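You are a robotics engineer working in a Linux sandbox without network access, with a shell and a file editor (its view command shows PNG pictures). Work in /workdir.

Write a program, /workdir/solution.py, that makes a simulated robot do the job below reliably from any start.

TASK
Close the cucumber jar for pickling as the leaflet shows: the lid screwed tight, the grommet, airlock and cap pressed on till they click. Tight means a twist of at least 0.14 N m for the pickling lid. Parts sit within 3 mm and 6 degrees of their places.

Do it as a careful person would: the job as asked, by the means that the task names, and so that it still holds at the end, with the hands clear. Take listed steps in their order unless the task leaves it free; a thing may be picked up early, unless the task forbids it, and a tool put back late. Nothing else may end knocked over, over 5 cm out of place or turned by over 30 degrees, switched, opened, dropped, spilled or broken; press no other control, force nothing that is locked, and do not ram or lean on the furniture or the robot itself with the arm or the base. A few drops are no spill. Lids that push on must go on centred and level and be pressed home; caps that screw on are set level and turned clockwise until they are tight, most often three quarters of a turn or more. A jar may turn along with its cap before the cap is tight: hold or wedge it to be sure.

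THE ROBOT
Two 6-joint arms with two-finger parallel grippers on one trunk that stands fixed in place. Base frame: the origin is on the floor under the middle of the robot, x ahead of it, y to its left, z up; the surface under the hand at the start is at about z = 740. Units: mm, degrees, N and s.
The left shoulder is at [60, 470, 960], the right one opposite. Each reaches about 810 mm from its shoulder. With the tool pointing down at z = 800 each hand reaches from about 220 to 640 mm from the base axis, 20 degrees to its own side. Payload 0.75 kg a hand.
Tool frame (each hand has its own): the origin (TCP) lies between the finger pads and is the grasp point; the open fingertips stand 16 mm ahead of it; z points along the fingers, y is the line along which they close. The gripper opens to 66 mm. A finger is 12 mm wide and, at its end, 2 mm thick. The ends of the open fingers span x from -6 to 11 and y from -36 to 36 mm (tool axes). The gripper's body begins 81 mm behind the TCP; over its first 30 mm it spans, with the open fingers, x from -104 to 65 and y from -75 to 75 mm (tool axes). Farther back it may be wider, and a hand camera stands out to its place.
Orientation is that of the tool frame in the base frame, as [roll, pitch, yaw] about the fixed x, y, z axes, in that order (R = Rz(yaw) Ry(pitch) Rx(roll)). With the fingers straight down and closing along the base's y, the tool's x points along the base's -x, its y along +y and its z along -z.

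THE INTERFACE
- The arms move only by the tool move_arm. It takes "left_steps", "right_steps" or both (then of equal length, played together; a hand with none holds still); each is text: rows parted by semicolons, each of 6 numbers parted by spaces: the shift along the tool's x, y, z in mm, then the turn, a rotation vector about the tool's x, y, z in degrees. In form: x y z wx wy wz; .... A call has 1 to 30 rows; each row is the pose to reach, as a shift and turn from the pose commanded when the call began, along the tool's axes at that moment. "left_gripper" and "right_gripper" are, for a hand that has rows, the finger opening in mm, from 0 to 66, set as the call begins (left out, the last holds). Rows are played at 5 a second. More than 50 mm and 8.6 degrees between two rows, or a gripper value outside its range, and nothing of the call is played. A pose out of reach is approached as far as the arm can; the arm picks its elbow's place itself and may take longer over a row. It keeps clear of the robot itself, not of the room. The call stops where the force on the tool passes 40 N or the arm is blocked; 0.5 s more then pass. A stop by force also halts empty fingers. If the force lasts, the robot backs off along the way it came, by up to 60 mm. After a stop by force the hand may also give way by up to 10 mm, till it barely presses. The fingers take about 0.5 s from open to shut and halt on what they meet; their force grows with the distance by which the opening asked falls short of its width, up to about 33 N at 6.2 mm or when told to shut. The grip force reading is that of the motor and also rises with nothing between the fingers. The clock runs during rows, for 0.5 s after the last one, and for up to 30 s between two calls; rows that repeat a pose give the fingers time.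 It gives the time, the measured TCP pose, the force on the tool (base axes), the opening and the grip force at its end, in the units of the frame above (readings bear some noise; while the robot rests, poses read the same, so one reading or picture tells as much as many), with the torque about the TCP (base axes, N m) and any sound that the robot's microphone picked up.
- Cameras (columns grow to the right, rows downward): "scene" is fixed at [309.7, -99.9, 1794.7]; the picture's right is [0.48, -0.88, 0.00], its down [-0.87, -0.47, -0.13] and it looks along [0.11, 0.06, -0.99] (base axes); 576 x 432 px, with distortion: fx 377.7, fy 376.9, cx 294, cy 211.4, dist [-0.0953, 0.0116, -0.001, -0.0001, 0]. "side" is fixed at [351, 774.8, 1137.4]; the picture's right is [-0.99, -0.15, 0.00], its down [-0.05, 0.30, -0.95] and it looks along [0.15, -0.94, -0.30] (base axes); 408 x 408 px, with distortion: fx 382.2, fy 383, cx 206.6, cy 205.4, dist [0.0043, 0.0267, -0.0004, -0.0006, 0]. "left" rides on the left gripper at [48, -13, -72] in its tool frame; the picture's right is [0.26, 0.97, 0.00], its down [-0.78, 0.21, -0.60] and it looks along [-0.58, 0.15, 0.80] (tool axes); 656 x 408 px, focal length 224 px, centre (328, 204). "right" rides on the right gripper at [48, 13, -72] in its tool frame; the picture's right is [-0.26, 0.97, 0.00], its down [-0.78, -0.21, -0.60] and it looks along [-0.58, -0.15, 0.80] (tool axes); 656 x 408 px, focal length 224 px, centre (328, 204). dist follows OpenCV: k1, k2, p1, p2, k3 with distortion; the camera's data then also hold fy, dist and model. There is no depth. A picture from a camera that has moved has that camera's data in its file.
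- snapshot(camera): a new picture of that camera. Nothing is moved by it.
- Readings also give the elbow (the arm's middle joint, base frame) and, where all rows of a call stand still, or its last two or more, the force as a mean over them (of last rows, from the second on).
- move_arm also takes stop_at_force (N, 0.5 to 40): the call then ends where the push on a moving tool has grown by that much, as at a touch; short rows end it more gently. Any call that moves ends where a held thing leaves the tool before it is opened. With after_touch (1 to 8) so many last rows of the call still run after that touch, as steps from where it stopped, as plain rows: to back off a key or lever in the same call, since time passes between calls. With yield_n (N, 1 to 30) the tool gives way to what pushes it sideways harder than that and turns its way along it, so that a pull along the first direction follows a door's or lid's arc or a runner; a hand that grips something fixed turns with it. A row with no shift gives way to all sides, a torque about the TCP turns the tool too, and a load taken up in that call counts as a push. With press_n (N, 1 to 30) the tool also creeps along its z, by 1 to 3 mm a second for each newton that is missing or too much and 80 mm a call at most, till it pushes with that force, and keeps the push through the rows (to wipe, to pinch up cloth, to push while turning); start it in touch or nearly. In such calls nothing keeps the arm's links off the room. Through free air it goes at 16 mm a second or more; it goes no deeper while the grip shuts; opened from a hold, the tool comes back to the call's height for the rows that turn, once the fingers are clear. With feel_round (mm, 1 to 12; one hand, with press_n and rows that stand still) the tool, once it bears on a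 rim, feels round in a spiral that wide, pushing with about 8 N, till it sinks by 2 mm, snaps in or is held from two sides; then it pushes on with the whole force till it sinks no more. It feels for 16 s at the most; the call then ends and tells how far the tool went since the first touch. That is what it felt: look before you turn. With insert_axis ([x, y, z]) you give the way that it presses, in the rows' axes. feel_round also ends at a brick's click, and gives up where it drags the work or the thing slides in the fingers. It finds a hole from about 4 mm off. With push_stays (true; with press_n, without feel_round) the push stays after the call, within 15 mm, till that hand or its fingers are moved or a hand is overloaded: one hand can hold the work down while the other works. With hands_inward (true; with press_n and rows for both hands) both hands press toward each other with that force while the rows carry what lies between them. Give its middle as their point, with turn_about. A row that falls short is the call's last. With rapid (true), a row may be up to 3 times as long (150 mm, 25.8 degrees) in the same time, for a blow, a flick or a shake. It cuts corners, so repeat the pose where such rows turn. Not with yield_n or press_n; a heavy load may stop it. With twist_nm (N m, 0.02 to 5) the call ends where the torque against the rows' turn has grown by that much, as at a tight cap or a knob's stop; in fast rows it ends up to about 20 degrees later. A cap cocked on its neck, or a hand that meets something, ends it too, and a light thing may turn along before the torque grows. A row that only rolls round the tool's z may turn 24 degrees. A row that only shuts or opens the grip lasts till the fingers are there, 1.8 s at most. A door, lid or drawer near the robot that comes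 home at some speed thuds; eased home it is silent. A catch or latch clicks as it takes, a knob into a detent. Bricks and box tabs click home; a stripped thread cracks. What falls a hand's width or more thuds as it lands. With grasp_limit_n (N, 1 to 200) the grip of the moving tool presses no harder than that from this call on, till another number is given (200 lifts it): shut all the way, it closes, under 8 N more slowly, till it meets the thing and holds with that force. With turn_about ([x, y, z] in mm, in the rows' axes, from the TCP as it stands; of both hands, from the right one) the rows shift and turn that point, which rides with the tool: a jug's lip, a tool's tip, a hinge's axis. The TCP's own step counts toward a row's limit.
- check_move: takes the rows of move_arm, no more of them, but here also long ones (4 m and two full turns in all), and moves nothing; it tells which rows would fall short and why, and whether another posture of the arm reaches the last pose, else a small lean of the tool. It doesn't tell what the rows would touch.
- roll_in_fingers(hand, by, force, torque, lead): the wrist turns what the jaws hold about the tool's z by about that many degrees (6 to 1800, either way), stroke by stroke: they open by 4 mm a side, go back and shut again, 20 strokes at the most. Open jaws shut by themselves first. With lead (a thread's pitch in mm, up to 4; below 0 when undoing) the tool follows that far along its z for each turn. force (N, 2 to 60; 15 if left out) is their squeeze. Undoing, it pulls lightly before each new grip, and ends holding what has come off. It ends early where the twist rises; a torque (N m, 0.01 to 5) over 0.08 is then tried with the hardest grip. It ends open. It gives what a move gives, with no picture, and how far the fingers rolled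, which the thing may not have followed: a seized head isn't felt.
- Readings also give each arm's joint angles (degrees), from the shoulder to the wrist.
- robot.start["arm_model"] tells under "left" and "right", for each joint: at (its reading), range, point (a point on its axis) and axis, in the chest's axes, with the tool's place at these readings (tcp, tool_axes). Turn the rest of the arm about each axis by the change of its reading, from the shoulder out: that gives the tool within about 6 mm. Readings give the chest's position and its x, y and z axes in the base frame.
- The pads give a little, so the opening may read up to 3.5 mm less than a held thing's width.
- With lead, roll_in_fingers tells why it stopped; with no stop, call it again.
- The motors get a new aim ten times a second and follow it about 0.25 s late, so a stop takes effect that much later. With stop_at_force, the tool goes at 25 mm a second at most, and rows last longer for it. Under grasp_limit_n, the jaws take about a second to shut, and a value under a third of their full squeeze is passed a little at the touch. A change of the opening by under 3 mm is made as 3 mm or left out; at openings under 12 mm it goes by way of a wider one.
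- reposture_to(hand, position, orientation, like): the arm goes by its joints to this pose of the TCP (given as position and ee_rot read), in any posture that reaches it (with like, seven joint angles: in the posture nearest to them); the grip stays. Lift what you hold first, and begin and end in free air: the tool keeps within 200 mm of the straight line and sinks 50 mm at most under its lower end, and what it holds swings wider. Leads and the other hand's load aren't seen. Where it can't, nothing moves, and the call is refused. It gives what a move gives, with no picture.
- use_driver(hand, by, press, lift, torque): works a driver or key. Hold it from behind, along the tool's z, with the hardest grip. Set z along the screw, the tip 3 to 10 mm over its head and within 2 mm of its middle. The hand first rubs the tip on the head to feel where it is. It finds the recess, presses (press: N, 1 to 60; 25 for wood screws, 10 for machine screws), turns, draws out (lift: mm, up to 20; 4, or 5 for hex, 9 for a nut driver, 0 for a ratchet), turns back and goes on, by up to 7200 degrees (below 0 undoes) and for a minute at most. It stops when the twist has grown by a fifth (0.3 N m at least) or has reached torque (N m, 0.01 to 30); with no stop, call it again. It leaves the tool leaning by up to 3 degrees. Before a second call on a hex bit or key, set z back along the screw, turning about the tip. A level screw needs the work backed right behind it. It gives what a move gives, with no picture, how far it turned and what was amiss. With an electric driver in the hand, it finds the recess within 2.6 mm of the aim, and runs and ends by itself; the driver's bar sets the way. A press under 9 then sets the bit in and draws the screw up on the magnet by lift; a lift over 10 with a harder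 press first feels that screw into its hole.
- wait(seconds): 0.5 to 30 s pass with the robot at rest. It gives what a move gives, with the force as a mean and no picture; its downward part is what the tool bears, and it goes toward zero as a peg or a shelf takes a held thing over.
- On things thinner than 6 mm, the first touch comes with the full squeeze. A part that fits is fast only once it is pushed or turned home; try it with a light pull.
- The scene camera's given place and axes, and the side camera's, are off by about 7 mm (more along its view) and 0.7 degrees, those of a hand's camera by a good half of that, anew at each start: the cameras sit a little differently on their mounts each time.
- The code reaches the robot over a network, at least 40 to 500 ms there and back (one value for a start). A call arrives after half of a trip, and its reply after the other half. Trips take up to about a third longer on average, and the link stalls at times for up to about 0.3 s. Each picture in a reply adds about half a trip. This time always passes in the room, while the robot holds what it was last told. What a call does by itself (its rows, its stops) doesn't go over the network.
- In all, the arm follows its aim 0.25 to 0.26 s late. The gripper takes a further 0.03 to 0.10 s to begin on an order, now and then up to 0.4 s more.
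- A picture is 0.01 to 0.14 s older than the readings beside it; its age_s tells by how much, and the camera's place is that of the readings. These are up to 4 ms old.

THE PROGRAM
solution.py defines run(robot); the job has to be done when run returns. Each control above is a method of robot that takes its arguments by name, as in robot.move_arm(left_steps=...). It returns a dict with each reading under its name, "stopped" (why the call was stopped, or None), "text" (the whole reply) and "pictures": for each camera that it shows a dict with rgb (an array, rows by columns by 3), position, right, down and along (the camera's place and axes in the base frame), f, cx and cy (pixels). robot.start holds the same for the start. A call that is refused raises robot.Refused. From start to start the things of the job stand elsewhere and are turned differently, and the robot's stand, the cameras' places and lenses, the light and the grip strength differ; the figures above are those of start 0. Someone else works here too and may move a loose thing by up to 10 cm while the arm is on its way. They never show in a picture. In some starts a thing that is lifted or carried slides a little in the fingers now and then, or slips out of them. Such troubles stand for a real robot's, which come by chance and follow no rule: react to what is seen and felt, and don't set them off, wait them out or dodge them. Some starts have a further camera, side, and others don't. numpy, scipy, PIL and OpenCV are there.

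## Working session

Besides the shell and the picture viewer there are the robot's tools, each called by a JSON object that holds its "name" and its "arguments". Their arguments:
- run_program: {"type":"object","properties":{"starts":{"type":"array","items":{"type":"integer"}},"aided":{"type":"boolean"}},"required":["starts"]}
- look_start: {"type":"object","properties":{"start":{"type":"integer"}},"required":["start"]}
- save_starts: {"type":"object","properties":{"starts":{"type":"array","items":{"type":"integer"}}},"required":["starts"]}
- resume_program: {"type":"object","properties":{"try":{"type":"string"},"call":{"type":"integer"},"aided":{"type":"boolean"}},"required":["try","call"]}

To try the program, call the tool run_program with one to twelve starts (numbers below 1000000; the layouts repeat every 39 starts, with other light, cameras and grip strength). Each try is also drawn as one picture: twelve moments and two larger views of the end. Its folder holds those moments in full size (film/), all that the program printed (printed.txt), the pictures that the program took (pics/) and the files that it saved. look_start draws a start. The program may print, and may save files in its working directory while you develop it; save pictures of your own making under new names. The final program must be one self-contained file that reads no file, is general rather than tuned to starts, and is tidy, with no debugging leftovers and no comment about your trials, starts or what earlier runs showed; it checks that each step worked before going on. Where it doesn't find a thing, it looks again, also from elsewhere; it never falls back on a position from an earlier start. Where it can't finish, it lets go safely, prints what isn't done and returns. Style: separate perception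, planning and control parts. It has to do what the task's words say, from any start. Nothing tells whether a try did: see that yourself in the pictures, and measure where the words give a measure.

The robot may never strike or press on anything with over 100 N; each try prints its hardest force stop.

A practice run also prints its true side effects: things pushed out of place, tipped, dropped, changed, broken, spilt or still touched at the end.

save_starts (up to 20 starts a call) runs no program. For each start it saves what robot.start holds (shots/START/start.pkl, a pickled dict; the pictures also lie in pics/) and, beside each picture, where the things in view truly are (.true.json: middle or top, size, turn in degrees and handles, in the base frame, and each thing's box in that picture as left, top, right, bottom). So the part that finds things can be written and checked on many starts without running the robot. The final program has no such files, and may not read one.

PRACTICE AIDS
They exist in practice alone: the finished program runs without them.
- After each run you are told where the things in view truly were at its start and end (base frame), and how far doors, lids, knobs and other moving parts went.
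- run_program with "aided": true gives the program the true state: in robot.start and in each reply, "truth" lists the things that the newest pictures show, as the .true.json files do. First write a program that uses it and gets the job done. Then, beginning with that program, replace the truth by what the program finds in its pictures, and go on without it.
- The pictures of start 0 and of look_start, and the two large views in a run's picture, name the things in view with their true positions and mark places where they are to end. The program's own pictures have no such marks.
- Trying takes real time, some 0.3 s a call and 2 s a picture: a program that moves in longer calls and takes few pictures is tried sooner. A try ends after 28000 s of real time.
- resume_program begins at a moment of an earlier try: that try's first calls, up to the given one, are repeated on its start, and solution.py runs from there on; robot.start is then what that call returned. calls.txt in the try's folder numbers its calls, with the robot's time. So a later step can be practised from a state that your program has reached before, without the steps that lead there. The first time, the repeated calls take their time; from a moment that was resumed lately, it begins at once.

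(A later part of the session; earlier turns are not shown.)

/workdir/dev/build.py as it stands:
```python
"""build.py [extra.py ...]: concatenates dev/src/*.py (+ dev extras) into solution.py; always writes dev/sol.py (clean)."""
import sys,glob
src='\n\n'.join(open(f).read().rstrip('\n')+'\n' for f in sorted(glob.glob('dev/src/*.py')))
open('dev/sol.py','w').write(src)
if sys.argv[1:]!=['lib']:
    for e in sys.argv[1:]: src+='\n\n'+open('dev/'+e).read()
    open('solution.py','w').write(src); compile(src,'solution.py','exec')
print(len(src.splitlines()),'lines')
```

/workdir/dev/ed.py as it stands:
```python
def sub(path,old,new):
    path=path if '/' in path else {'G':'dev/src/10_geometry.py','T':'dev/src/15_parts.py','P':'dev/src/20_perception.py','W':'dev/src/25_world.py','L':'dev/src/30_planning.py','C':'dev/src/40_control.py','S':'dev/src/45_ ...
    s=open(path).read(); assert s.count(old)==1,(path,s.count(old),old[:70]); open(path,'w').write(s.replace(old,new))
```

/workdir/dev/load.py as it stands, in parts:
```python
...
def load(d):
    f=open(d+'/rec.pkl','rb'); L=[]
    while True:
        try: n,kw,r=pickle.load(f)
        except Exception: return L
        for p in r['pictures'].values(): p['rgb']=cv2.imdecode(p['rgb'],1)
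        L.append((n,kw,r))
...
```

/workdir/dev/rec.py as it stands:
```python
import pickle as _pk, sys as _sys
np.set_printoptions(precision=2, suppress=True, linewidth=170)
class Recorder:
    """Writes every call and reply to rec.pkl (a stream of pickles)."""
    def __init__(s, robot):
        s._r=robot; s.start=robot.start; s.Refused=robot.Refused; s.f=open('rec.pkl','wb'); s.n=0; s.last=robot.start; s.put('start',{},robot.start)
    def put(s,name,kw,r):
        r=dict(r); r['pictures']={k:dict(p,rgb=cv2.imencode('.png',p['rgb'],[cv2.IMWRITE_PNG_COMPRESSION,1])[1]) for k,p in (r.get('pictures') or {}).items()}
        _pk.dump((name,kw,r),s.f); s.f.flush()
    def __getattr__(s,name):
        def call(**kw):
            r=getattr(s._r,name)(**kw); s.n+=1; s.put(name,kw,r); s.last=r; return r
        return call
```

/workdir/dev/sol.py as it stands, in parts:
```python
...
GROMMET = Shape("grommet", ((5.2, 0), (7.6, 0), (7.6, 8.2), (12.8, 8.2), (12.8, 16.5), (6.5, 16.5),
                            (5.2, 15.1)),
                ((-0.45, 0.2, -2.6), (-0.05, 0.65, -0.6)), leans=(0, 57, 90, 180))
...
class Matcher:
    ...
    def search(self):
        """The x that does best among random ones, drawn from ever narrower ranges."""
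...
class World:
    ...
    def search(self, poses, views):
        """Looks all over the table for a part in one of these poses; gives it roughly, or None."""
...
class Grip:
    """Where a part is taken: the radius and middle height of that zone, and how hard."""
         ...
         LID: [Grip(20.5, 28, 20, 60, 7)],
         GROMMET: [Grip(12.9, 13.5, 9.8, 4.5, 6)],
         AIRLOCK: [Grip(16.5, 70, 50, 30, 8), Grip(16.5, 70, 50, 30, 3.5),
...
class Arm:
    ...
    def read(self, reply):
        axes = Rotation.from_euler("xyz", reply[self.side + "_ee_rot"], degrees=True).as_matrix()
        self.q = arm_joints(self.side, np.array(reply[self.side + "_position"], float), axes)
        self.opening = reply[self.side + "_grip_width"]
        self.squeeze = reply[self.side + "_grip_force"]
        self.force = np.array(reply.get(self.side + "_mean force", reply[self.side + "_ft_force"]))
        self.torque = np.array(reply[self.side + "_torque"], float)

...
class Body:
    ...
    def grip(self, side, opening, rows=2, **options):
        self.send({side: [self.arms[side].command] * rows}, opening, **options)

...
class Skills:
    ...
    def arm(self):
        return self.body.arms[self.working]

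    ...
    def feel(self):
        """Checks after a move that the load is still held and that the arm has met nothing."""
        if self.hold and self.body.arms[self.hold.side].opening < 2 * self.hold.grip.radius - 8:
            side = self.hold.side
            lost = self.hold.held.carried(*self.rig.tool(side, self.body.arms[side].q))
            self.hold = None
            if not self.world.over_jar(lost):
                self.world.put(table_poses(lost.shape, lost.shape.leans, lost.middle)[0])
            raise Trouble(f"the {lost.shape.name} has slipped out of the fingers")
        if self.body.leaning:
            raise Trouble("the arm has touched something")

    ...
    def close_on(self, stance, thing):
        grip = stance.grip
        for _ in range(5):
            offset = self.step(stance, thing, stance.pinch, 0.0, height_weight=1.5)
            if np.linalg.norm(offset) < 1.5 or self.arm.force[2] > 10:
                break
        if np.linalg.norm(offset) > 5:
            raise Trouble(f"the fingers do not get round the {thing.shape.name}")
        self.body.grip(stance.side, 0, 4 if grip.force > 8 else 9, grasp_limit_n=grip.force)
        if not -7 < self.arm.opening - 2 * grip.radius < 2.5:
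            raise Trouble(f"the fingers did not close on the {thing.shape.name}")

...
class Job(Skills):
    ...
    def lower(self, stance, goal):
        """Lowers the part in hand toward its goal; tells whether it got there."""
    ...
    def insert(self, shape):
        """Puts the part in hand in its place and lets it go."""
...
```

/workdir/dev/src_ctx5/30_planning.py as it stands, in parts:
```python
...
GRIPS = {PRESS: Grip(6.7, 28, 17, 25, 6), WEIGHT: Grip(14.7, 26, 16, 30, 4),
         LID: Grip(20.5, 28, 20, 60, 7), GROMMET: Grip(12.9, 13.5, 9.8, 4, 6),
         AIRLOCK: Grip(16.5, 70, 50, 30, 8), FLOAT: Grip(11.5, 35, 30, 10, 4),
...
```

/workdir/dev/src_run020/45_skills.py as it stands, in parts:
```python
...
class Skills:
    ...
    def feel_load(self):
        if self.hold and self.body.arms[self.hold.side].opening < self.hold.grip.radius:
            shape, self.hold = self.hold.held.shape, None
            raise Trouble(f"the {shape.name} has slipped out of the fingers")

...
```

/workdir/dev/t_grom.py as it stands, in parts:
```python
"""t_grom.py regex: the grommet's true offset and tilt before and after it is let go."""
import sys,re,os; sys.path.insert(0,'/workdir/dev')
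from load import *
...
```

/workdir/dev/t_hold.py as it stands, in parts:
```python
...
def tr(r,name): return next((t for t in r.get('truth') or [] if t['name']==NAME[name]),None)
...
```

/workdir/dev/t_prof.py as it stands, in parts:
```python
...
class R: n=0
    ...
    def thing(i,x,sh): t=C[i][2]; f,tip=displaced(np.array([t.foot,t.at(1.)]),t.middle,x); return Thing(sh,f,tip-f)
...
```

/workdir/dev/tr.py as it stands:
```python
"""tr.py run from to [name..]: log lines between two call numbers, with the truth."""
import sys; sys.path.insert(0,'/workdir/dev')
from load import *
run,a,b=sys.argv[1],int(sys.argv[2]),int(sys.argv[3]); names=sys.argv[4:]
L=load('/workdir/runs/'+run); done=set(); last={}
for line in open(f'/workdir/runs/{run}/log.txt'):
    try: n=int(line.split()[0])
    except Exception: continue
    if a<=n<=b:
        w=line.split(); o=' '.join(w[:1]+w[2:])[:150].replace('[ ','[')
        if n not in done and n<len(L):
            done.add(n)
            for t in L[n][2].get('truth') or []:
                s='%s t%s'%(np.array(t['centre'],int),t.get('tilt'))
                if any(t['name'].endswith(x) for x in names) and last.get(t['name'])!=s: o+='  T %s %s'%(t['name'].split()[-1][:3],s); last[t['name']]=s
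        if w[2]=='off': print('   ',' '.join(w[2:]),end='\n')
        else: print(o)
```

```bash
cd /workdir && cat > /tmp/e3.py <<'EOF'
import sys; sys.path.insert(0,'/workdir/dev')
from ed import sub
sub('L','Grip(12.9, 13.5, 9.8, 4.5, 6)','Grip(12.9, 13.5, 9.8, 4, 6)')
sub('S','''        if self.hold and self.body.arms[self.hold.side].opening < 2 * self.hold.grip.radius - 8:''',
'''        if self.hold and self.body.arms[self.hold.side].opening < self.hold.grip.radius:''')
sub('S','''        if not -7 < self.arm.opening - 2 * grip.radius < 2.5:
''','''        give = 11 if thing.shape is GROMMET else 7
        if not -give < self.arm.opening - 2 * grip.radius < 2.5:
''')
EOF
python3 /tmp/e3.py && python3 dev/build.py rec.py dbg.py
```

```text
2465 lines
```

{"name": "run_program", "arguments": {"starts": [39,45,73,74,75,76,77,78], "aided": true}}

```text
start 39: the program ran to its end; ended at 514 s after 364 calls; force stops 0; side effects: none; picture: runs/040_start39/film.png
truly, at the start (base frame, mm): cucumber jar middle [415.0, -274.0, 822.0], turned -85.0 degrees; pickle press middle [490.0, 63.0, 759.0], turned -114.0 degrees; pickling weight middle [455.0, 194.0, 757.0], turned -97.0 degrees; airlock float middle [346.0, -361.0, 761.0], turned 143.0 degrees; pickling lid middle [605.0, 208.0, 758.0], turned 75.0 degrees; grommet middle [382.0, 87.0, 748.0], turned -148.0 degrees; airlock middle [564.0, -119.0, 757.0], turned 45.0 degrees; airlock cap middle [358.0, -95.0, 746.0], turned -89.0 degrees; airlock block middle [550.0, -250.0, 754.0], turned -90.0 degrees
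truly, at the end (base frame, mm): cucumber jar middle [414.0, -274.0, 822.0], turned -93.0 degrees; pickle press middle [413.0, -275.0, 881.0], turned -168.0 degrees; pickling weight middle [414.0, -274.0, 883.0], turned -161.0 degrees; airlock float middle [413.0, -274.0, 971.0], turned -118.0 degrees; pickling lid middle [414.0, -274.0, 909.0], turned -84.0 degrees; grommet middle [414.0, -274.0, 928.0], turned -173.0 degrees; airlock middle [414.0, -274.0, 962.0], turned -25.0 degrees; airlock cap middle [414.0, -274.0, 1007.0], turned -109.0 degrees
press: in place
weight: in place
lid: tight, with a twist of 0.68 N m read at the wrist
lid: in place
grommet: in place
airlock: in place
float: in place
cap: in place

start 45: the program ran to its end; ended at 1254 s after 431 calls; force stops 0; side effects: none; picture: runs/040_start45/film.png
truly, at the start (base frame, mm): cucumber jar middle [423.0, -154.0, 822.0], turned -152.0 degrees; pickle press middle [280.0, 58.0, 759.0], turned -2.0 degrees; pickling weight middle [410.0, 199.0, 757.0], turned 46.0 degrees; airlock float middle [556.0, -112.0, 761.0], turned 36.0 degrees; pickling lid middle [414.0, 39.0, 758.0], turned -93.0 degrees; grommet middle [438.0, -386.0, 748.0], turned 124.0 degrees; airlock middle [282.0, -47.0, 757.0], turned 126.0 degrees; airlock cap middle [333.0, -468.0, 746.0], turned -95.0 degrees; airlock block middle [450.0, -300.0, 754.0], turned -90.0 degrees
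truly, at the end (base frame, mm): cucumber jar middle [424.0, -156.0, 822.0], turned -153.0 degrees; pickle press middle [425.0, -155.0, 881.0], turned -28.0 degrees; pickling weight middle [424.0, -155.0, 883.0], turned 4.0 degrees; airlock float middle [556.0, -112.0, 761.0], turned 36.0 degrees; pickling lid middle [424.0, -156.0, 909.0], turned 163.0 degrees; grommet middle [788.0, 361.0, 748.0], turned 38.0 degrees; airlock middle [281.0, -45.0, 757.0], turned 129.0 degrees; airlock cap middle [333.0, -468.0, 746.0], turned -95.0 degrees; pinwheel middle [300.0, 756.0, 755.0], turned 11.0 degrees; pinwheel middle [380.0, 756.0, 755.0], turned -100.0 degrees; pinwheel middle [460.0, 756.0, 755.0], turned 8.0 degrees
press: in place
weight: in place
lid: tight, with a twist of 0.56 N m read at the wrist
lid: in place
grommet: the grommet does not show in its place
grommet: no grasp brings the grommet to the jar
grommet: the grommet is not where it was
grommet: the grommet is not where it was
grommet: the grommet is not where it was
grommet: the grommet is not where it was
Stopped: the grommet is not in place after 6 attempts. Not done: grommet, airlock, float, cap.

start 73: the program ran to its end; ended at 527 s after 313 calls; force stops 0; side effects: none; picture: runs/040_start73/film.png
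truly, at the start (base frame, mm): cucumber jar middle [402.0, -154.0, 822.0], turned -106.0 degrees; pickle press middle [550.0, -86.0, 759.0], turned 69.0 degrees; pickling weight middle [533.0, 149.0, 757.0], turned 4.0 degrees; airlock float middle [270.0, -314.0, 761.0], turned 143.0 degrees; pickling lid middle [398.0, 68.0, 758.0], turned 99.0 degrees; grommet middle [273.0, -186.0, 748.0], turned -134.0 degrees; airlock middle [266.0, -421.0, 757.0], turned -50.0 degrees; airlock cap middle [405.0, -445.0, 746.0], turned -46.0 degrees; airlock block middle [450.0, -300.0, 754.0], turned -90.0 degrees
truly, at the end (base frame, mm): cucumber jar middle [402.0, -155.0, 822.0], turned -107.0 degrees; pickle press middle [402.0, -154.0, 881.0], turned 78.0 degrees; pickling weight middle [403.0, -154.0, 883.0], turned -67.0 degrees; airlock float middle [402.0, -155.0, 971.0], turned 148.0 degrees; pickling lid middle [402.0, -155.0, 909.0], turned -7.0 degrees; grommet middle [402.0, -155.0, 928.0], turned -154.0 degrees; airlock middle [402.0, -155.0, 962.0], turned -32.0 degrees; airlock cap middle [402.0, -155.0, 1007.0], turned -5.0 degrees
press: in place
weight: in place
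lid: tight, with a twist of 0.33 N m read at the wrist
lid: in place
grommet: in place
airlock: in place
float: in place
cap: in place

start 74: the program ran to its end; ended at 1021 s after 606 calls; force stops 6, the hardest at 41 N; side effects: none; picture: runs/040_start74/film.png
truly, at the start (base frame, mm): cucumber jar middle [471.0, -116.0, 822.0], turned -78.0 degrees; pickle press middle [422.0, 215.0, 759.0], turned 91.0 degrees; pickling weight middle [296.0, 240.0, 757.0], turned -95.0 degrees; airlock float middle [374.0, -354.0, 761.0], turned -138.0 degrees; pickling lid middle [506.0, 41.0, 758.0], turned 22.0 degrees; grommet middle [323.0, -89.0, 748.0], turned -22.0 degrees; airlock middle [386.0, -267.0, 757.0], turned 144.0 degrees; airlock cap middle [614.0, -40.0, 746.0], turned 163.0 degrees; airlock block middle [500.0, -250.0, 754.0], turned -90.0 degrees
truly, at the end (base frame, mm): cucumber jar middle [471.0, -116.0, 823.0], turned -79.0 degrees; pickle press middle [470.0, -117.0, 881.0], turned 47.0 degrees; pickling weight middle [470.0, -117.0, 883.0], turned -174.0 degrees; airlock float middle [471.0, -116.0, 971.0], turned -172.0 degrees; pickling lid middle [471.0, -116.0, 909.0], turned -74.0 degrees; grommet middle [470.0, -116.0, 928.0], turned -35.0 degrees; airlock middle [470.0, -116.0, 962.0], turned -12.0 degrees; airlock cap middle [470.0, -116.0, 1007.0], turned 146.0 degrees
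press: in place
weight: the weight is not where it was
weight: the arm did not get there: stopped in row 11 (left hand): the held thing left the tool; the commanded pose is now the measured one
weight: in place
lid: tight, with a twist of 0.60 N m read at the wrist
lid: in place
grommet: in place
airlock: the arm did not get there: stopped in row 4 (right hand): the held thing left the tool; the commanded pose is now the measured one
airlock: in place
float: in place
cap: the cap did not click
cap: the cap did not click
cap: the cap did not click
cap: the cap did not click
cap: the cap did not click
cap: the cap did not click
Stopped: the cap is not in place after 6 attempts. Not done: cap.

start 75: the program ran to its end; ended at 447 s after 307 calls; force stops 0; side effects: none; picture: runs/040_start75/film.png
truly, at the start (base frame, mm): cucumber jar middle [390.0, -86.0, 822.0], turned -66.0 degrees; pickle press middle [514.0, -165.0, 759.0], turned 11.0 degrees; pickling weight middle [381.0, 227.0, 757.0], turned 63.0 degrees; airlock float middle [686.0, -261.0, 761.0], turned -82.0 degrees; pickling lid middle [474.0, 65.0, 758.0], turned -152.0 degrees; grommet middle [601.0, -507.0, 748.0], turned 99.0 degrees; airlock middle [376.0, -430.0, 757.0], turned -106.0 degrees; airlock cap middle [456.0, -355.0, 746.0], turned 83.0 degrees; airlock block middle [550.0, -300.0, 754.0], turned -90.0 degrees
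truly, at the end (base frame, mm): cucumber jar middle [390.0, -86.0, 822.0], turned -67.0 degrees; pickle press middle [391.0, -86.0, 881.0], turned 23.0 degrees; pickling weight middle [390.0, -86.0, 883.0], turned 56.0 degrees; airlock float middle [390.0, -85.0, 971.0], turned -51.0 degrees; pickling lid middle [390.0, -86.0, 909.0], turned 116.0 degrees; grommet middle [390.0, -86.0, 928.0], turned 150.0 degrees; airlock middle [390.0, -86.0, 962.0], turned -118.0 degrees; airlock cap middle [390.0, -86.0, 1007.0], turned 118.0 degrees; pinwheel middle [400.0, 756.0, 755.0], turned 11.0 degrees
press: in place
weight: the weight is not between the fingers
weight: in place
lid: tight, with a twist of 0.66 N m read at the wrist
lid: in place
grommet: in place
airlock: in place
float: in place
cap: in place

start 76: the program ran to its end; ended at 723 s after 408 calls; force stops 0; side effects: none; picture: runs/040_start76/film.png
truly, at the start (base frame, mm): cucumber jar middle [501.0, -141.0, 822.0], turned -97.0 degrees; pickle press middle [414.0, -21.0, 759.0], turned -178.0 degrees; pickling weight middle [416.0, 104.0, 757.0], turned -156.0 degrees; airlock float middle [394.0, -175.0, 761.0], turned 149.0 degrees; pickling lid middle [590.0, 125.0, 758.0], turned -84.0 degrees; grommet middle [360.0, -359.0, 748.0], turned -12.0 degrees; airlock middle [379.0, -117.0, 757.0], turned -84.0 degrees; airlock cap middle [611.0, -5.0, 746.0], turned 82.0 degrees; airlock block middle [550.0, -250.0, 754.0], turned -90.0 degrees
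truly, at the end (base frame, mm): cucumber jar middle [500.0, -141.0, 822.0], turned -98.0 degrees; pickle press middle [499.0, -140.0, 881.0], turned 167.0 degrees; pickling weight middle [500.0, -141.0, 883.0], turned -171.0 degrees; airlock float middle [500.0, -141.0, 971.0], turned 117.0 degrees; pickling lid middle [500.0, -141.0, 909.0], turned 134.0 degrees; grommet middle [500.0, -141.0, 928.0], turned 3.0 degrees; airlock middle [500.0, -141.0, 962.0], turned -105.0 degrees; airlock cap middle [500.0, -141.0, 1007.0], turned -20.0 degrees
press: in place
weight: in place
lid: tight, with a twist of 0.29 N m read at the wrist
lid: in place
grommet: in place
airlock: in place
float: in place
cap: in place

start 77: the program ran to its end; ended at 515 s after 347 calls; force stops 0; side effects: none; picture: runs/040_start77/film.png
truly, at the start (base frame, mm): cucumber jar middle [418.0, -185.0, 822.0], turned -80.0 degrees; pickle press middle [247.0, 5.0, 759.0], turned 61.0 degrees; pickling weight middle [251.0, 226.0, 757.0], turned -143.0 degrees; airlock float middle [263.0, -489.0, 761.0], turned -58.0 degrees; pickling lid middle [375.0, 61.0, 758.0], turned -77.0 degrees; grommet middle [382.0, -408.0, 748.0], turned 24.0 degrees; airlock middle [279.0, -122.0, 757.0], turned -160.0 degrees; airlock cap middle [371.0, -536.0, 746.0], turned 20.0 degrees; airlock block middle [400.0, -300.0, 754.0], turned -90.0 degrees; pickling leaflet middle [602.0, -60.0, 873.0], turned -94.0 degrees
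truly, at the end (base frame, mm): cucumber jar middle [417.0, -186.0, 823.0], turned -82.0 degrees; pickle press middle [418.0, -186.0, 881.0], turned 29.0 degrees; pickling weight middle [418.0, -186.0, 883.0], turned -106.0 degrees; airlock float middle [416.0, -189.0, 971.0], turned -19.0 degrees; pickling lid middle [417.0, -186.0, 909.0], turned 170.0 degrees; grommet middle [417.0, -186.0, 928.0], turned 64.0 degrees; airlock middle [417.0, -186.0, 962.0], turned -86.0 degrees; airlock cap middle [417.0, -186.0, 1007.0], turned 71.0 degrees; pinwheel middle [330.0, 756.0, 755.0], turned -100.0 degrees; pinwheel middle [250.0, 756.0, 755.0], turned 11.0 degrees; pinwheel middle [410.0, 756.0, 755.0], turned 8.0 degrees; airlock block middle [400.0, -300.0, 754.0], turned -90.0 degrees
press: in place
weight: in place
lid: tight, with a twist of 0.67 N m read at the wrist
lid: in place
grommet: in place
airlock: the arm did not get there: stopped in row 4 (right hand): the held thing left the tool; the commanded pose is now the measured one
airlock: in place
float: in place
cap: in place

start 78: the program ran to its end; ended at 545 s after 350 calls; force stops 0; side effects: none; picture: runs/040_start78/film.png
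truly, at the start (base frame, mm): cucumber jar middle [414.0, -275.0, 822.0], turned -85.0 degrees; pickle press middle [490.0, 63.0, 759.0], turned -114.0 degrees; pickling weight middle [455.0, 194.0, 757.0], turned -97.0 degrees; airlock float middle [346.0, -361.0, 761.0], turned 143.0 degrees; pickling lid middle [605.0, 208.0, 758.0], turned 75.0 degrees; grommet middle [382.0, 87.0, 748.0], turned -148.0 degrees; airlock middle [564.0, -120.0, 757.0], turned 45.0 degrees; airlock cap middle [358.0, -95.0, 746.0], turned -89.0 degrees; airlock block middle [550.0, -250.0, 754.0], turned -90.0 degrees
truly, at the end (base frame, mm): cucumber jar middle [414.0, -274.0, 822.0], turned -94.0 degrees; pickle press middle [415.0, -275.0, 881.0], turned -168.0 degrees; pickling weight middle [415.0, -274.0, 883.0], turned -161.0 degrees; airlock float middle [412.0, -275.0, 971.0], turned -120.0 degrees; pickling lid middle [414.0, -274.0, 909.0], turned -89.0 degrees; grommet middle [414.0, -274.0, 928.0], turned -173.0 degrees; airlock middle [414.0, -274.0, 962.0], turned -21.0 degrees; airlock cap middle [414.0, -274.0, 1007.0], turned -108.0 degrees
press: in place
weight: in place
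lid: tight, with a twist of 0.68 N m read at the wrist
lid: in place
grommet: in place
airlock: in place
float: in place
cap: in place
```

```bash
cd /workdir; python3 - <<'EOF'
import subprocess,re
for run,name,a,b in (('040_start45','grommet',22,4),):
    log=open(f'/workdir/runs/{run}/log.txt').read().splitlines()
    n=[int(l.split()[0]) for l in log if 'TROUBLE' in l][0]
    print(subprocess.run(f'python3 dev/tr.py {run} {n-a} {n+b} {name} | cut -c1-170 | head -70',shell=True,capture_output=True,text=True).stdout)
EOF
```

```text
207 fit p207 grommet 0.96/1.00/1.00 d [-1. 0.2 0.1] 0.0 deg foot [442.6 -386.3 740.1]  T gro [ 438 -386  748] t0
207 fit p207 grommet 0.96/1.00/1.00 d [0. 0. 0.] 0.0 deg foot [442.6 -386.3 740.1]
208 mv r 3 p [441.2 -386.6 774.1] F [-0.3 -0.2 1.2] tz 0.03 g 37.2 0.1
209 fit p209 grommet 0.92/1.00/1.00 d [-0. 0.2 -0.3] 0.0 deg foot [442.6 -386.1 739.7]
210 mv r 2 p [440.1 -387.5 767.2] F [-0.1 0.5 1.2] tz 0.03 g 37.2 0.0
    off [-0.5 -0.4 0. ]
211 mv r 9 p [438.6 -388.4 765.7] F [-0.1 0.2 0.9] tz -0.01 g 20.7 2.8  T gro [ 437 -387  749] t1
211 HELD [-2.4 0. -1.6] [0.01 -0. -1. ]
212 mv r 4 p [439.6 -387. 821.2] F [-0.4 0.5 -1.8] tz 0.01 g 20.7 3.6  T gro [ 438 -385  804] t1
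213 INSERT  T gro [ 438 -385  805] t1
214 mv r 13 p [425.8 -111.3 1003.4] F [-5.4 -5.4 -2.7] tz 0.02 g 20.7 3.5  T gro [ 422 -107  987] t1
215 fit p215 lid 0.94/1.00/1.00 d [0.1 -0. 0.5] 0.0 deg foot [430.2 -155.3 890.8]
216 mv r 4 p [426.2 -157.8 970. ] F [5.4 4.7 0.1] tz -0.02 g 20.7 3.2  T gro [ 423 -154  953] t0
217 mv r 2 p [426. -161.1 956.8] F [2.3 1.8 -0.6] tz 0.01 g 23.8 4.2  T gro [ 423 -157  940] t1
218 fit p218 grommet 0.90/0.64/0.99 d [-0.5 -0.5 -1. ] 0.1 deg foot [428.9 -157.6 930. ]  T gro [ 423 -158  940] t1
218 SLID [0.7 -0.1 1. ] 0.1 deg
218 fit p218 lid 0.87/0.53/1.00 d [-0.3 -0.3 0.1] 0.0 deg foot [429.8 -155.7 890.9]
219 mv r 2 p [426.4 -160.1 957.1] F [2.4 1.4 0. ] tz -0.03 g 23.8 4.8  T gro [ 424 -157  940] t1
    off [-0.8 -0.6 9.7]
220 mv r 2 p [428.2 -157.9 957.1] F [4. 2.7 1.2] tz 0.0 g 23.8 4.3  T gro [ 426 -154  940] t2
    off [1.3 2. 9.7]
221 mv r 2 p [427.1 -159.6 955.1] F [3.6 2.2 -0.2] tz -0.03 g 23.8 4.8  T gro [ 424 -156  938] t1
    off [0. 0.1 7.7]
222 mv r 2 p [427. -159.8 953.3] F [4.1 3.1 0.4] tz -0.01 g 23.8 4.9  T gro [ 424 -156  937] t1
    off [-0. -0.1 5.9]
223 mv r 2 p [427.7 -158.9 952.9] F [2.7 2.5 1.7] tz 0.01 g 23.8 4.7  T gro [ 425 -155  936] t2
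    off [0.8 0.9 5.5]
224 mv r 2 p [426.7 -160.3 951. ] F [4.3 4.3 -0.3] tz -0.06 g 23.8 4.7  T gro [ 424 -157  934] t1
    off [-0.4 -0.6 3.6]
225 mv r 2 p [426.8 -160.2 948.2] F [4.4 4.5 0.3] tz -0.03 g 23.8 4.7  T gro [ 424 -156  932] t2
    off [-0.2 -0.4 0.8]
225 LOWERED True
225 LEAVE
226 mv r 2 p [426.6 -159.9 948.3] F [-0.6 -0.4 -0.5] tz -0.02 g 37.8 0.1 {'heard': 'thud'}  T gro [770 306 776] t90
227 mv r 3 p [427.9 -160.3 984.4] F [2.1 1.3 -1.1] tz 0.05 g 37.8 0.2  T gro [788 361 748] t180
227 INSPECT
228 mv r 2 p [427.9 -159.7 985.6] F [-0.4 -0.2 0.4] tz -0.01 g 49.8 0.0
229 fit p229 lid 0.96/0.86/1.00 d [0.1 -0.2 0.3] 0.0 deg foot [429.9 -155.9 891.2]
229 fit p229 grommet 0.24/1.00/0.11 d [0.1 1.3 2.8] 1.8 deg foot [430. -154.6 923.3] BAD
229 fit p229 grommet 0.43/1.00/0.12 d [-1.6 -0.7 2.1] 23.3 deg foot [428.3 -156.6 924.6] BAD
229 TROUBLE the grommet does not show in its place
229 BACK_OFF
230 mv r 3 p [427.5 -160. 987. ] F [-4.1 -3.2 -1.2] tz 0.01 g 49.8 0.1
231 mv r 3 p [427.3 -160. 1045.5] F [-5.3 -4.5 -2.8] tz 0.04 g 49.8 0.2
231 FIND_JAR
232 mv r 3 p [452.8 -148.3 1040.8] F [-6.7 -6.1 -2.6] tz 0.01 g 65.7 0.1
233 fit p233 lid 1.00/0.81/1.00 d [0.2 0.4 0.2] 0.0 deg foot [430.1 -155.5 891.4]
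233 FIND_ON_JAR
```

```bash
cd /workdir && grep -n "heard\|CHECKPOINT\|TROUBLE" runs/040_start74/log.txt | sed -e 's/mv [lr] [0-9]* p//' | cut -c1-210 | head -40
```

```text
11: 19  41.4 CHECKPOINT press call 19
102: 72 127.4 CHECKPOINT weight call 72
107: 75 137.8 TROUBLE the weight is not where it was
143: 97 179.0 TROUBLE the arm did not get there: stopped in row 11 (left hand): the held thing left the tool; the commanded pose is now the measured one
147: 99 182.0 TROUBLE the weight has slipped out of the fingers
260:161 273.1 CHECKPOINT lid call 161
372:227 387.6 CHECKPOINT grommet call 227
428:259 437.2    [ 472.1 -102.4  955.1] F [ 0.6 -0.1 13.8] tz 0.0 g 14.2 0.2  {'heard': 'snap'}
435:263 441.3 CHECKPOINT airlock call 263
451:272 467.3 TROUBLE the arm did not get there: stopped in row 4 (right hand): the held thing left the tool; the commanded pose is now the measured one
455:274 470.3 TROUBLE the airlock has slipped out of the fingers
545:331 608.4    [ 468.3 -110.4  998.8] F [ 0.5 -2.  24.7] tz 0.03 g 32.3 32.2  {'heard': 'snap'}
553:336 614.1 CHECKPOINT float call 336
608:364 657.0 CHECKPOINT cap call 364
734:431 756.3    [ 471.6 -104.5 1033.1] F [ 3.1  2.7 20.6] tz 0.0 g 5.0 0.2  {'heard': 'snap, pop'}
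743:439 769.3 TROUBLE the cap did not click
787:470 816.1 TROUBLE the cap did not click
835:502 862.8 TROUBLE the cap did not click
882:534 912.2 TROUBLE the cap did not click
942:572 968.0 TROUBLE the cap did not click
987:603 1015.1 TROUBLE the cap did not click
988:603 1015.1 TROUBLE the cap is not in place after 6 attempts
```

```bash
cd /workdir && python3 dev/tr.py 040_start74 364 440 cap airlock grommet | cut -c1-180 | grep -v "^    off" | tail -62; python3 - <<'EOF'
import sys; sys.path.insert(0,'/workdir/dev')
from load import *
L=load('/workdir/runs/040_start74')
print(L[431][2]['text'][:900])
EOF
```

```text
392 mv r 2 p [458.9 -111.8 1042.2] F [-3. -3.1 -1.3] tz -0.05 g 39.3 8.4  T cap [ 467 -118 1017] t0
393 mv r 2 p [460.8 -112.4 1043. ] F [-1.8 -2.1 -0.4] tz 0.05 g 39.3 8.3  T cap [ 469 -119 1018] t1
394 mv r 2 p [459.8 -112.9 1042.1] F [-2.4 -2.5 -1.2] tz 0.01 g 39.3 7.9  T cap [ 468 -119 1017] t0
395 mv r 2 p [459.4 -112.7 1039.9] F [-3.1 -2.4 -0.5] tz -0.02 g 39.3 8.5  T cap [ 468 -119 1015] t0
396 mv r 2 p [460.5 -112.3 1039.3] F [-4.9 -3.1 1.1] tz 0.04 g 39.3 8.5  T cap [ 469 -119 1015] t0
397 mv r 2 p [460.8 -111.8 1039.2] F [-5. -3.8 2.3] tz 0.03 g 39.3 8.5  T cap [ 469 -118 1015] t0
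398 mv r 2 p [460.9 -111.6 1038.5] F [-2.8 -2. 3. ] tz 0.03 g 39.3 8.4  T cap [ 469 -118 1014] t2
399 mv r 2 p [460.9 -111.5 1036.7] F [-0.5 0.1 3.9] tz 0.03 g 39.3 8.5  T cap [ 469 -118 1012] t7
400 mv r 2 p [460.5 -112. 1034.9] F [-2.1 -1.8 4.2] tz 0.01 g 38.9 8.2  T cap [ 469 -118 1011] t13
401 mv r 2 p [460.6 -111.9 1034.9] F [-1.6 -1.4 7.2] tz -0.03 g 38.9 8.4
402 mv r 3 p [460.7 -111.8 1035.4] F [-0.9 0.4 0.2] tz -0.02 g 38.9 8.4
403 fit p403 cap 0.29/0.79/1.00 d [0.2 0.2 -1. ] 1.2 deg foot [461.8 -116.1 1002.3] BAD
403 fit p403 cap 0.99/0.75/1.00 d [1.3 1.1 1.1] 14.4 deg foot [463. -115.2 1004.3]
403 fit p403 cap 0.99/0.75/1.00 d [1.4 1.2 1. ] 14.6 deg foot [463.1 -115.1 1004.3]
403 SLID [-2.1 -0.2 0.1] 14.6 deg
403 LOWERED False
404 mv r 2 p [459.8 -113.7 1044.7] F [1.1 -0.3 -2.7] tz 0.05 g 38.9 8.4  T cap [ 469 -120 1020] t14
405 fit p405 cap 0.94/0.75/1.00 d [0.1 0.1 -0.1] 0.2 deg foot [463.1 -116.1 1015.4]  T cap [ 469 -119 1022] t14
405 fit p405 airlock 0.83/0.54/0.88 d [0.4 1.3 0.7] 0.0 deg foot [461.8 -116.1 919.1]
405 fit p405 lid 0.79/0.36/1.00 d [0.3 -0.1 0.5] 0.0 deg foot [462.2 -116.2 893.8]
406 mv r 2 p [462.8 -114. 1037.9] F [-4.3 -4. -1.1] tz 0.05 g 38.9 8.7  T cap [ 469 -122 1014] t6
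407 mv r 2 p [466.4 -110.1 1037.7] F [-3.2 -3.4 -2.3] tz -0.04 g 38.9 8.9  T cap [ 471 -118 1014] t3
408 mv r 2 p [466.9 -107.8 1033.9] F [-4.7 -3.4 -1.4] tz -0.03 g 38.9 8.3  T cap [ 471 -116 1011] t1
409 mv r 2 p [467. -108. 1030.7] F [-3.4 -3.5 -2.1] tz 0.01 g 38.9 8.6  T cap [ 470 -117 1008] t0
410 mv r 2 p [467.4 -107.9 1030.3] F [-0.3 -0.7 1.1] tz 0.09 g 38.9 9.1  T cap [ 471 -117 1008] t0
411 mv r 2 p [467.3 -108. 1030.1] F [-3.6 -2.9 2.3] tz 0.05 g 38.9 7.8
412 mv r 2 p [467.3 -107.5 1030.1] F [-1.1 -1.8 6.1] tz 0.0 g 38.9 8.5  T cap [ 471 -116 1008] t0
413 mv r 3 p [467.3 -107.2 1030.6] F [-1.4 -0.7 -2.6] tz 0.0 g 38.9 8.2
414 fit p414 cap 1.00/0.75/1.00 d [-0. 0.1 0.1] 0.1 deg foot [463.6 -115. 1000.5]
414 LOWERED True
414 LEAVE
415 mv r 2 p [467.4 -107.1 1031. ] F [-0.6 -0.3 -0.6] tz 0.0 g 52.1 0.2
416 mv r 3 p [467.4 -107.6 1071. ] F [-5.1 -3.1 -2.3] tz 0.05 g 52.1 0.1
416 INSPECT
417 mv r 2 p [468.3 -106.3 1073.4] F [1.3 1.5 0.9] tz -0.02 g 49.2 0.1
418 fit p418 lid 0.81/0.36/1.00 d [0. -0.1 -0.3] 0.0 deg foot [462.2 -116.3 893.5]
418 fit p418 cap 0.94/1.00/1.00 d [1.1 0.9 -0.4] 0.1 deg foot [463.3 -115.4 1000.6]
418 PRESS_HOME
419 mv r 3 p [471.8 -107.3 1064.2] F [-2.7 -3.9 -2.6] tz 0.01 g 19.5 0.1
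420 mv r 2 p [471.7 -104.7 1044.3] F [4.5 3.3 3. ] tz 0.01 g 4.6 0.0
421 mv r 2 p [471.5 -104.6 1042.3] F [1.9 1.3 0.4] tz 0.03 g 4.6 0.1
422 mv r 2 p [470.4 -102.7 1037.6] F [3.7 3. 1.6] tz 0.01 g 4.6 0.0
423 mv r 2 p [470.2 -104. 1037.2] F [-0.2 -0.6 -1.6] tz -0.02 g 4.6 0.2
424 mv r 2 p [471.5 -105. 1037.7] F [-0.3 1.7 0.2] tz 0.05 g 4.6 0.1
425 mv r 2 p [472.4 -103.8 1034.9] F [5.2 4.7 5. ] tz -0.03 g 4.6 0.0
426 mv r 2 p [471.9 -103.9 1034.8] F [2.5 1.2 3.8] tz 0.0 g 4.6 0.1
427 mv r 2 p [471.3 -103.8 1035.1] F [5. 4.3 8.2] tz -0.05 g 4.6 0.1  T air [ 470 -116  962] t0  T cap [ 470 -116 1008] t0
428 mv r 4 p [471.2 -104.2 1034.7] F [2. 1.8 11.6] tz 0.0 g 4.6 0.0  T air [ 471 -116  962] t0
429 mv r 4 p [471.7 -104.4 1034.5] F [2.8 2.4 16.2] tz 0.0 g 4.6 0.1
430 mv r 4 p [471.6 -104.6 1034.2] F [1.5 0.2 16.9] tz 0.02 g 4.6 0.1  T cap [ 470 -117 1007] t1
431 mv r 4 p [471.6 -104.5 1033.1] F [3.1 2.7 20.6] tz 0.0 g 5.0 0.2 {'heard': 'snap, pop'}  T air [ 470 -116  962] t0  T cap [ 470 -117 1006] t1
432 mv r 4 p [470.6 -105.3 1033.2] F [-1.9 -2.3 18.8] tz -0.05 g 5.0 0.5  T gro [ 470 -116  928] t1  T air [ 470 -117  962] t1  T cap [ 469 -117 1007] t1
433 mv r 4 p [471.7 -104.7 1033.1] F [1.8 2.6 26.8] tz 0.02 g 5.0 0.1  T gro [ 470 -116  928] t0  T air [ 470 -117  962] t0  T cap [ 470 -117 1006] t0
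434 mv r 4 p [471.7 -104.7 1033. ] F [1.8 1.4 28.8] tz 0.01 g 5.0 0.5  T gro [ 470 -117  928] t0
435 mv r 4 p [471.7 -104.7 1032.9] F [-0.8 -1.5 31.6] tz 0.04 g 5.0 0.1
436 mv r 4 p [471.7 -104.7 1032.8] F [1.3 0.8 35. ] tz -0.02 g 5.0 0.1
437 mv r 4 p [471.4 -104.5 1033.4] F [-3.8 -4. 0.4] tz 0.02 g 5.0 0.3 {'stopped': 'stopped in row 4 (right hand): the force on the tool passed its li  T air [ 470 -116  962] t0  T 
438 mv r 3 p [471.3 -104.4 1033.6] F [-2.5 -2.4 -0.6] tz 0.0 g 4.6 0.0  T cap [ 470 -116 1007] t0
439 mv r 3 p [471.9 -105. 1067.4] F [-4.8 -4.9 -3.3] tz -0.03 g 4.6 0.0  T gro [ 470 -116  928] t0
439 TROUBLE the cap did not click
439 BACK_OFF
440 mv r 3 p [471.2 -105.2 1069.9] F [-2.2 -2.3 -1.9] tz 0.0 g 4.6 0.1
time_s: 756.3
left_position: [302.0, 539.2, 1113.1]
left_ee_rot: [178.5, 0.4, 170.3]
left_ft_force: [-0.2, -0.2, 0.0]
left_torque: [0.01, 0.03, 0.02]
left_grip_width: 49.2
left_grip_force: 0.0
left_joint angles: [-14.9, -20.1, 0.0, 100.4, -1.3, 98.8, -24.9]
left_elbow: [13.8, 458.1, 1262.1]
right_position: [471.6, -104.5, 1033.1]
right_ee_rot: [-176.6, 15.6, -134.7]
right_ft_force: [3.1, 2.7, 20.6]
right_torque: [-0.11, 0.12, 0.0]
right_grip_width: 5.0
right_grip_force: 0.2
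right_joint angles: [42.6, 29.1, 0.0, 54.8, -2.7, 80.4, -2.3]
right_elbow: [205.9, -336.0, 1193.0]
right joints allow a turn about the tool's z of: [170.0, -170.0]
chest position: [-0.3, 0.1, 959.9]
chest axes: [[1.0, 0.0, 0.0002], [0.0, 1.0, -0.0001], [-0.0002, 0.0001, 1.0]]
heard: snap, pop
```

```bash
cd /workdir && grep -h -o "'heard': '[^']*'" runs/*/log.txt | sort | uniq -c; grep -n "pop" runs/*/log.txt | sed -e 's/runs\///; s/log.txt//' | cut -c1-190 | head -30
```

```text
     12 'heard': 'pop'
    258 'heard': 'snap'
      7 'heard': 'snap, pop'
     50 'heard': 'thud'
      4 'heard': 'thud, thud'
      1 'heard': 'thud, thud, thud'
019_start12/:376:269 334.1   mv r 4 p [ 389.8  -46.2 1027.9] lead [ -6.3  -5.4 -53.5] F [-1.9 -3.7 31.1] [0.   0.05 0.04] g 6.7 0.3  {'heard': 'pop', 'stops so far': '1, the hardest at 40 N'
019_start4/:362:260 354.7   mv r 4 p [ 353.1  -90.1 1032.9] lead [ -1.   -2.9 -37.4] F [ 2.5  3.6 28.9] [-0.21  0.17 -0.06] g 6.1 0.0  {'heard': 'pop', 'stops so far': '1, the hardest at 40 
020_start6/:425:277 381.6   mv r 2 p [ 563.6 -115.3  804.3] F [-1.8 -0.9  0.2] tz -0.05 g 12.0 0.2  {'heard': 'pop'}
026_start21/:471:277 514.6   mv l 3 p [ 535.3  201.7 1041.2] F [-5.1  3.4 -2.2] tz 0.03 g 22.2 7.9  {'heard': 'pop'}
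027_start25/:566:348 515.2   mv r 3 p [ 507.7   49.5 1090.4] F [-5.4 -5.9 -2. ] tz 0.02 g 25.0 0.1  {'heard': 'pop'}
029_start36/:366:223 332.1   mv r 2 p [393.2 -84.9 994.6] F [-2.2 -2.5  3.1] tz 0.01 g 32.6 32.1  {'heard': 'pop'}
029_start38/:540:334 561.1   mv r 4 p [ 421.8 -184.9 1028.8] F [-0.9 -0.2 23. ] tz 0.04 g 7.0 0.3  {'heard': 'snap, pop'}
030_start40/:644:384 557.1   mv r 4 p [ 406.9 -164.2 1029.5] F [ 1.1  1.6 24.7] tz -0.02 g 6.3 0.0  {'heard': 'snap, pop'}
030_start43/:538:313 421.1   mv r 2 p [ 350.1  -90.2 1025.1] F [ 1.1 -1.3  3.7] tz -0.05 g 39.9 8.3  {'heard': 'pop'}
036_start1016/:507:296 401.8   mv l 3 p [504.4 -76.2 987.1] F [ 4.3 -5.   0.1] tz -0.02 g 33.0 31.9  {'heard': 'pop'}
036_start1016/:606:351 474.0   mv r 2 p [ 504.1  -77.5 1026.7] F [4.6 4.2 4.6] tz -0.03 g 39.3 8.9  {'heard': 'pop'}
038_start64/:739:454 660.8   mv r 2 p [ 513.4   49.1 1026.7] F [5.2 5.2 3.7] tz 0.03 g 39.2 9.5  {'heard': 'pop'}
038_start64/:791:485 698.0   mv l 4 p [ 521.7   66.4 1023. ] F [-0.3  1.9 14.3] tz -0.08 g 5.6 0.1  {'heard': 'snap, pop'}
039_start61/:610:376 607.6   mv r 4 p [ 358.8 -216.6 1031.6] F [-3.  -1.9 19.6] tz 0.04 g 6.5 0.3  {'heard': 'snap, pop'}
039_start64/:493:310 437.9   mv r 3 p [512.5  49.7 997.1] F [-1.7 -1.5 -1.9] tz 0.06 g 32.7 33.2  {'heard': 'pop'}
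039_start64/:653:407 572.2   mv l 4 p [ 522.6   67.  1022.5] F [ 1.2 -0.7 17.2] tz -0.05 g 6.3 0.1  {'heard': 'snap, pop'}
039_start69/:447:275 443.9   mv l 2 p [ 270.1 -147.3  994.7] F [ 2.2 -6.9  2.4] tz 0.0 g 31.5 33.6  {'heard': 'pop'}
039_start71/:587:352 505.6   mv r 4 p [ 475.6  -44.  1027.8] F [-1.7 -2.2 21. ] tz 0.0 g 5.7 0.1  {'heard': 'snap, pop'}
040_start74/:734:431 756.3   mv r 4 p [ 471.6 -104.5 1033.1] F [ 3.1  2.7 20.6] tz 0.0 g 5.0 0.2  {'heard': 'snap, pop'}
```

```bash
cd /workdir && cat > dev/t_snd.py <<'EOF'
"""t_snd.py regex: the sounds of each run that has a pop, with the step and the force."""
import sys,re,os
for run in sorted(r for r in os.listdir('/workdir/runs') if re.match(sys.argv[1],r)):
    f=f'/workdir/runs/{run}/log.txt'
    if not os.path.exists(f): continue
    out=[]; step=''; phase=''
    for l in open(f):
        if 'CHECKPOINT' in l: step=l.split()[3][:4]
        m=re.search(r' (PRESS_HOME|INSERT|LEAVE|LOWERED|INSPECT|PICK)',l)
        if m: phase=m[1][:5].lower()
        m=re.search(r"'heard': '([^']*)'",l)
        if m and m[1].replace('thud','').strip(', '):
            F=re.search(r'F \[([^\]]*)\]',l)[1].split()
            out.append(f"{l.split()[0]}:{step}/{phase} {m[1].upper()} {float(F[2]):.0f}")
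    if len(sys.argv)>2 or any('POP' in o for o in out): print(run,' | '.join(out))
EOF
python3 dev/t_snd.py '0(29|3|4)' | cut -c1-330
```

```text
029_start36 184:grom/press SNAP 17 | 223:airl/lower POP 3 | 230:airl/lower SNAP 18 | 231:airl/lower SNAP 24 | 297:cap/press SNAP 14
029_start38 221:grom/press SNAP 24 | 258:airl/lower SNAP 27 | 334:cap/press SNAP, POP 23 | 335:cap/press SNAP 29
030_start40 255:grom/press SNAP 24 | 307:airl/lower SNAP 19 | 384:cap/press SNAP, POP 25 | 385:cap/press SNAP 32
030_start43 193:grom/press SNAP 13 | 229:airl/lower SNAP 14 | 313:cap/lower POP 4 | 314:cap/lower SNAP 4 | 334:cap/press SNAP 20
036_start1016 210:grom/press SNAP 24 | 295:airl/lower SNAP 26 | 296:airl/lower POP 0 | 297:airl/leave SNAP 0 | 351:cap/inser POP 5 | 352:cap/inser SNAP 0 | 366:cap/press SNAP 13
038_start64 341:grom/press SNAP 15 | 403:airl/lower SNAP 21 | 454:cap/inser POP 4 | 455:cap/inser SNAP 6 | 485:cap/press SNAP, POP 14 | 486:cap/press SNAP 18
039_start61 252:grom/press SNAP 23 | 283:airl/lower SNAP 16 | 376:cap/press SNAP, POP 20 | 377:cap/press SNAP 25
039_start64 250:grom/press SNAP 16 | 309:airl/lower SNAP 20 | 310:airl/lower POP -2 | 325:airl/press SNAP 15 | 407:cap/press SNAP, POP 17 | 409:cap/press SNAP 21
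039_start69 216:grom/press SNAP 21 | 275:airl/inser POP 2 | 285:airl/lower SNAP 18 | 308:airl/press SNAP 26 | 373:cap/press SNAP 24
039_start71 223:grom/press SNAP 26 | 265:airl/lower SNAP 24 | 352:cap/press SNAP, POP 21 | 353:cap/press SNAP 28
040_start74 259:grom/press SNAP 14 | 331:airl/lower SNAP 25 | 431:cap/press SNAP, POP 21
```

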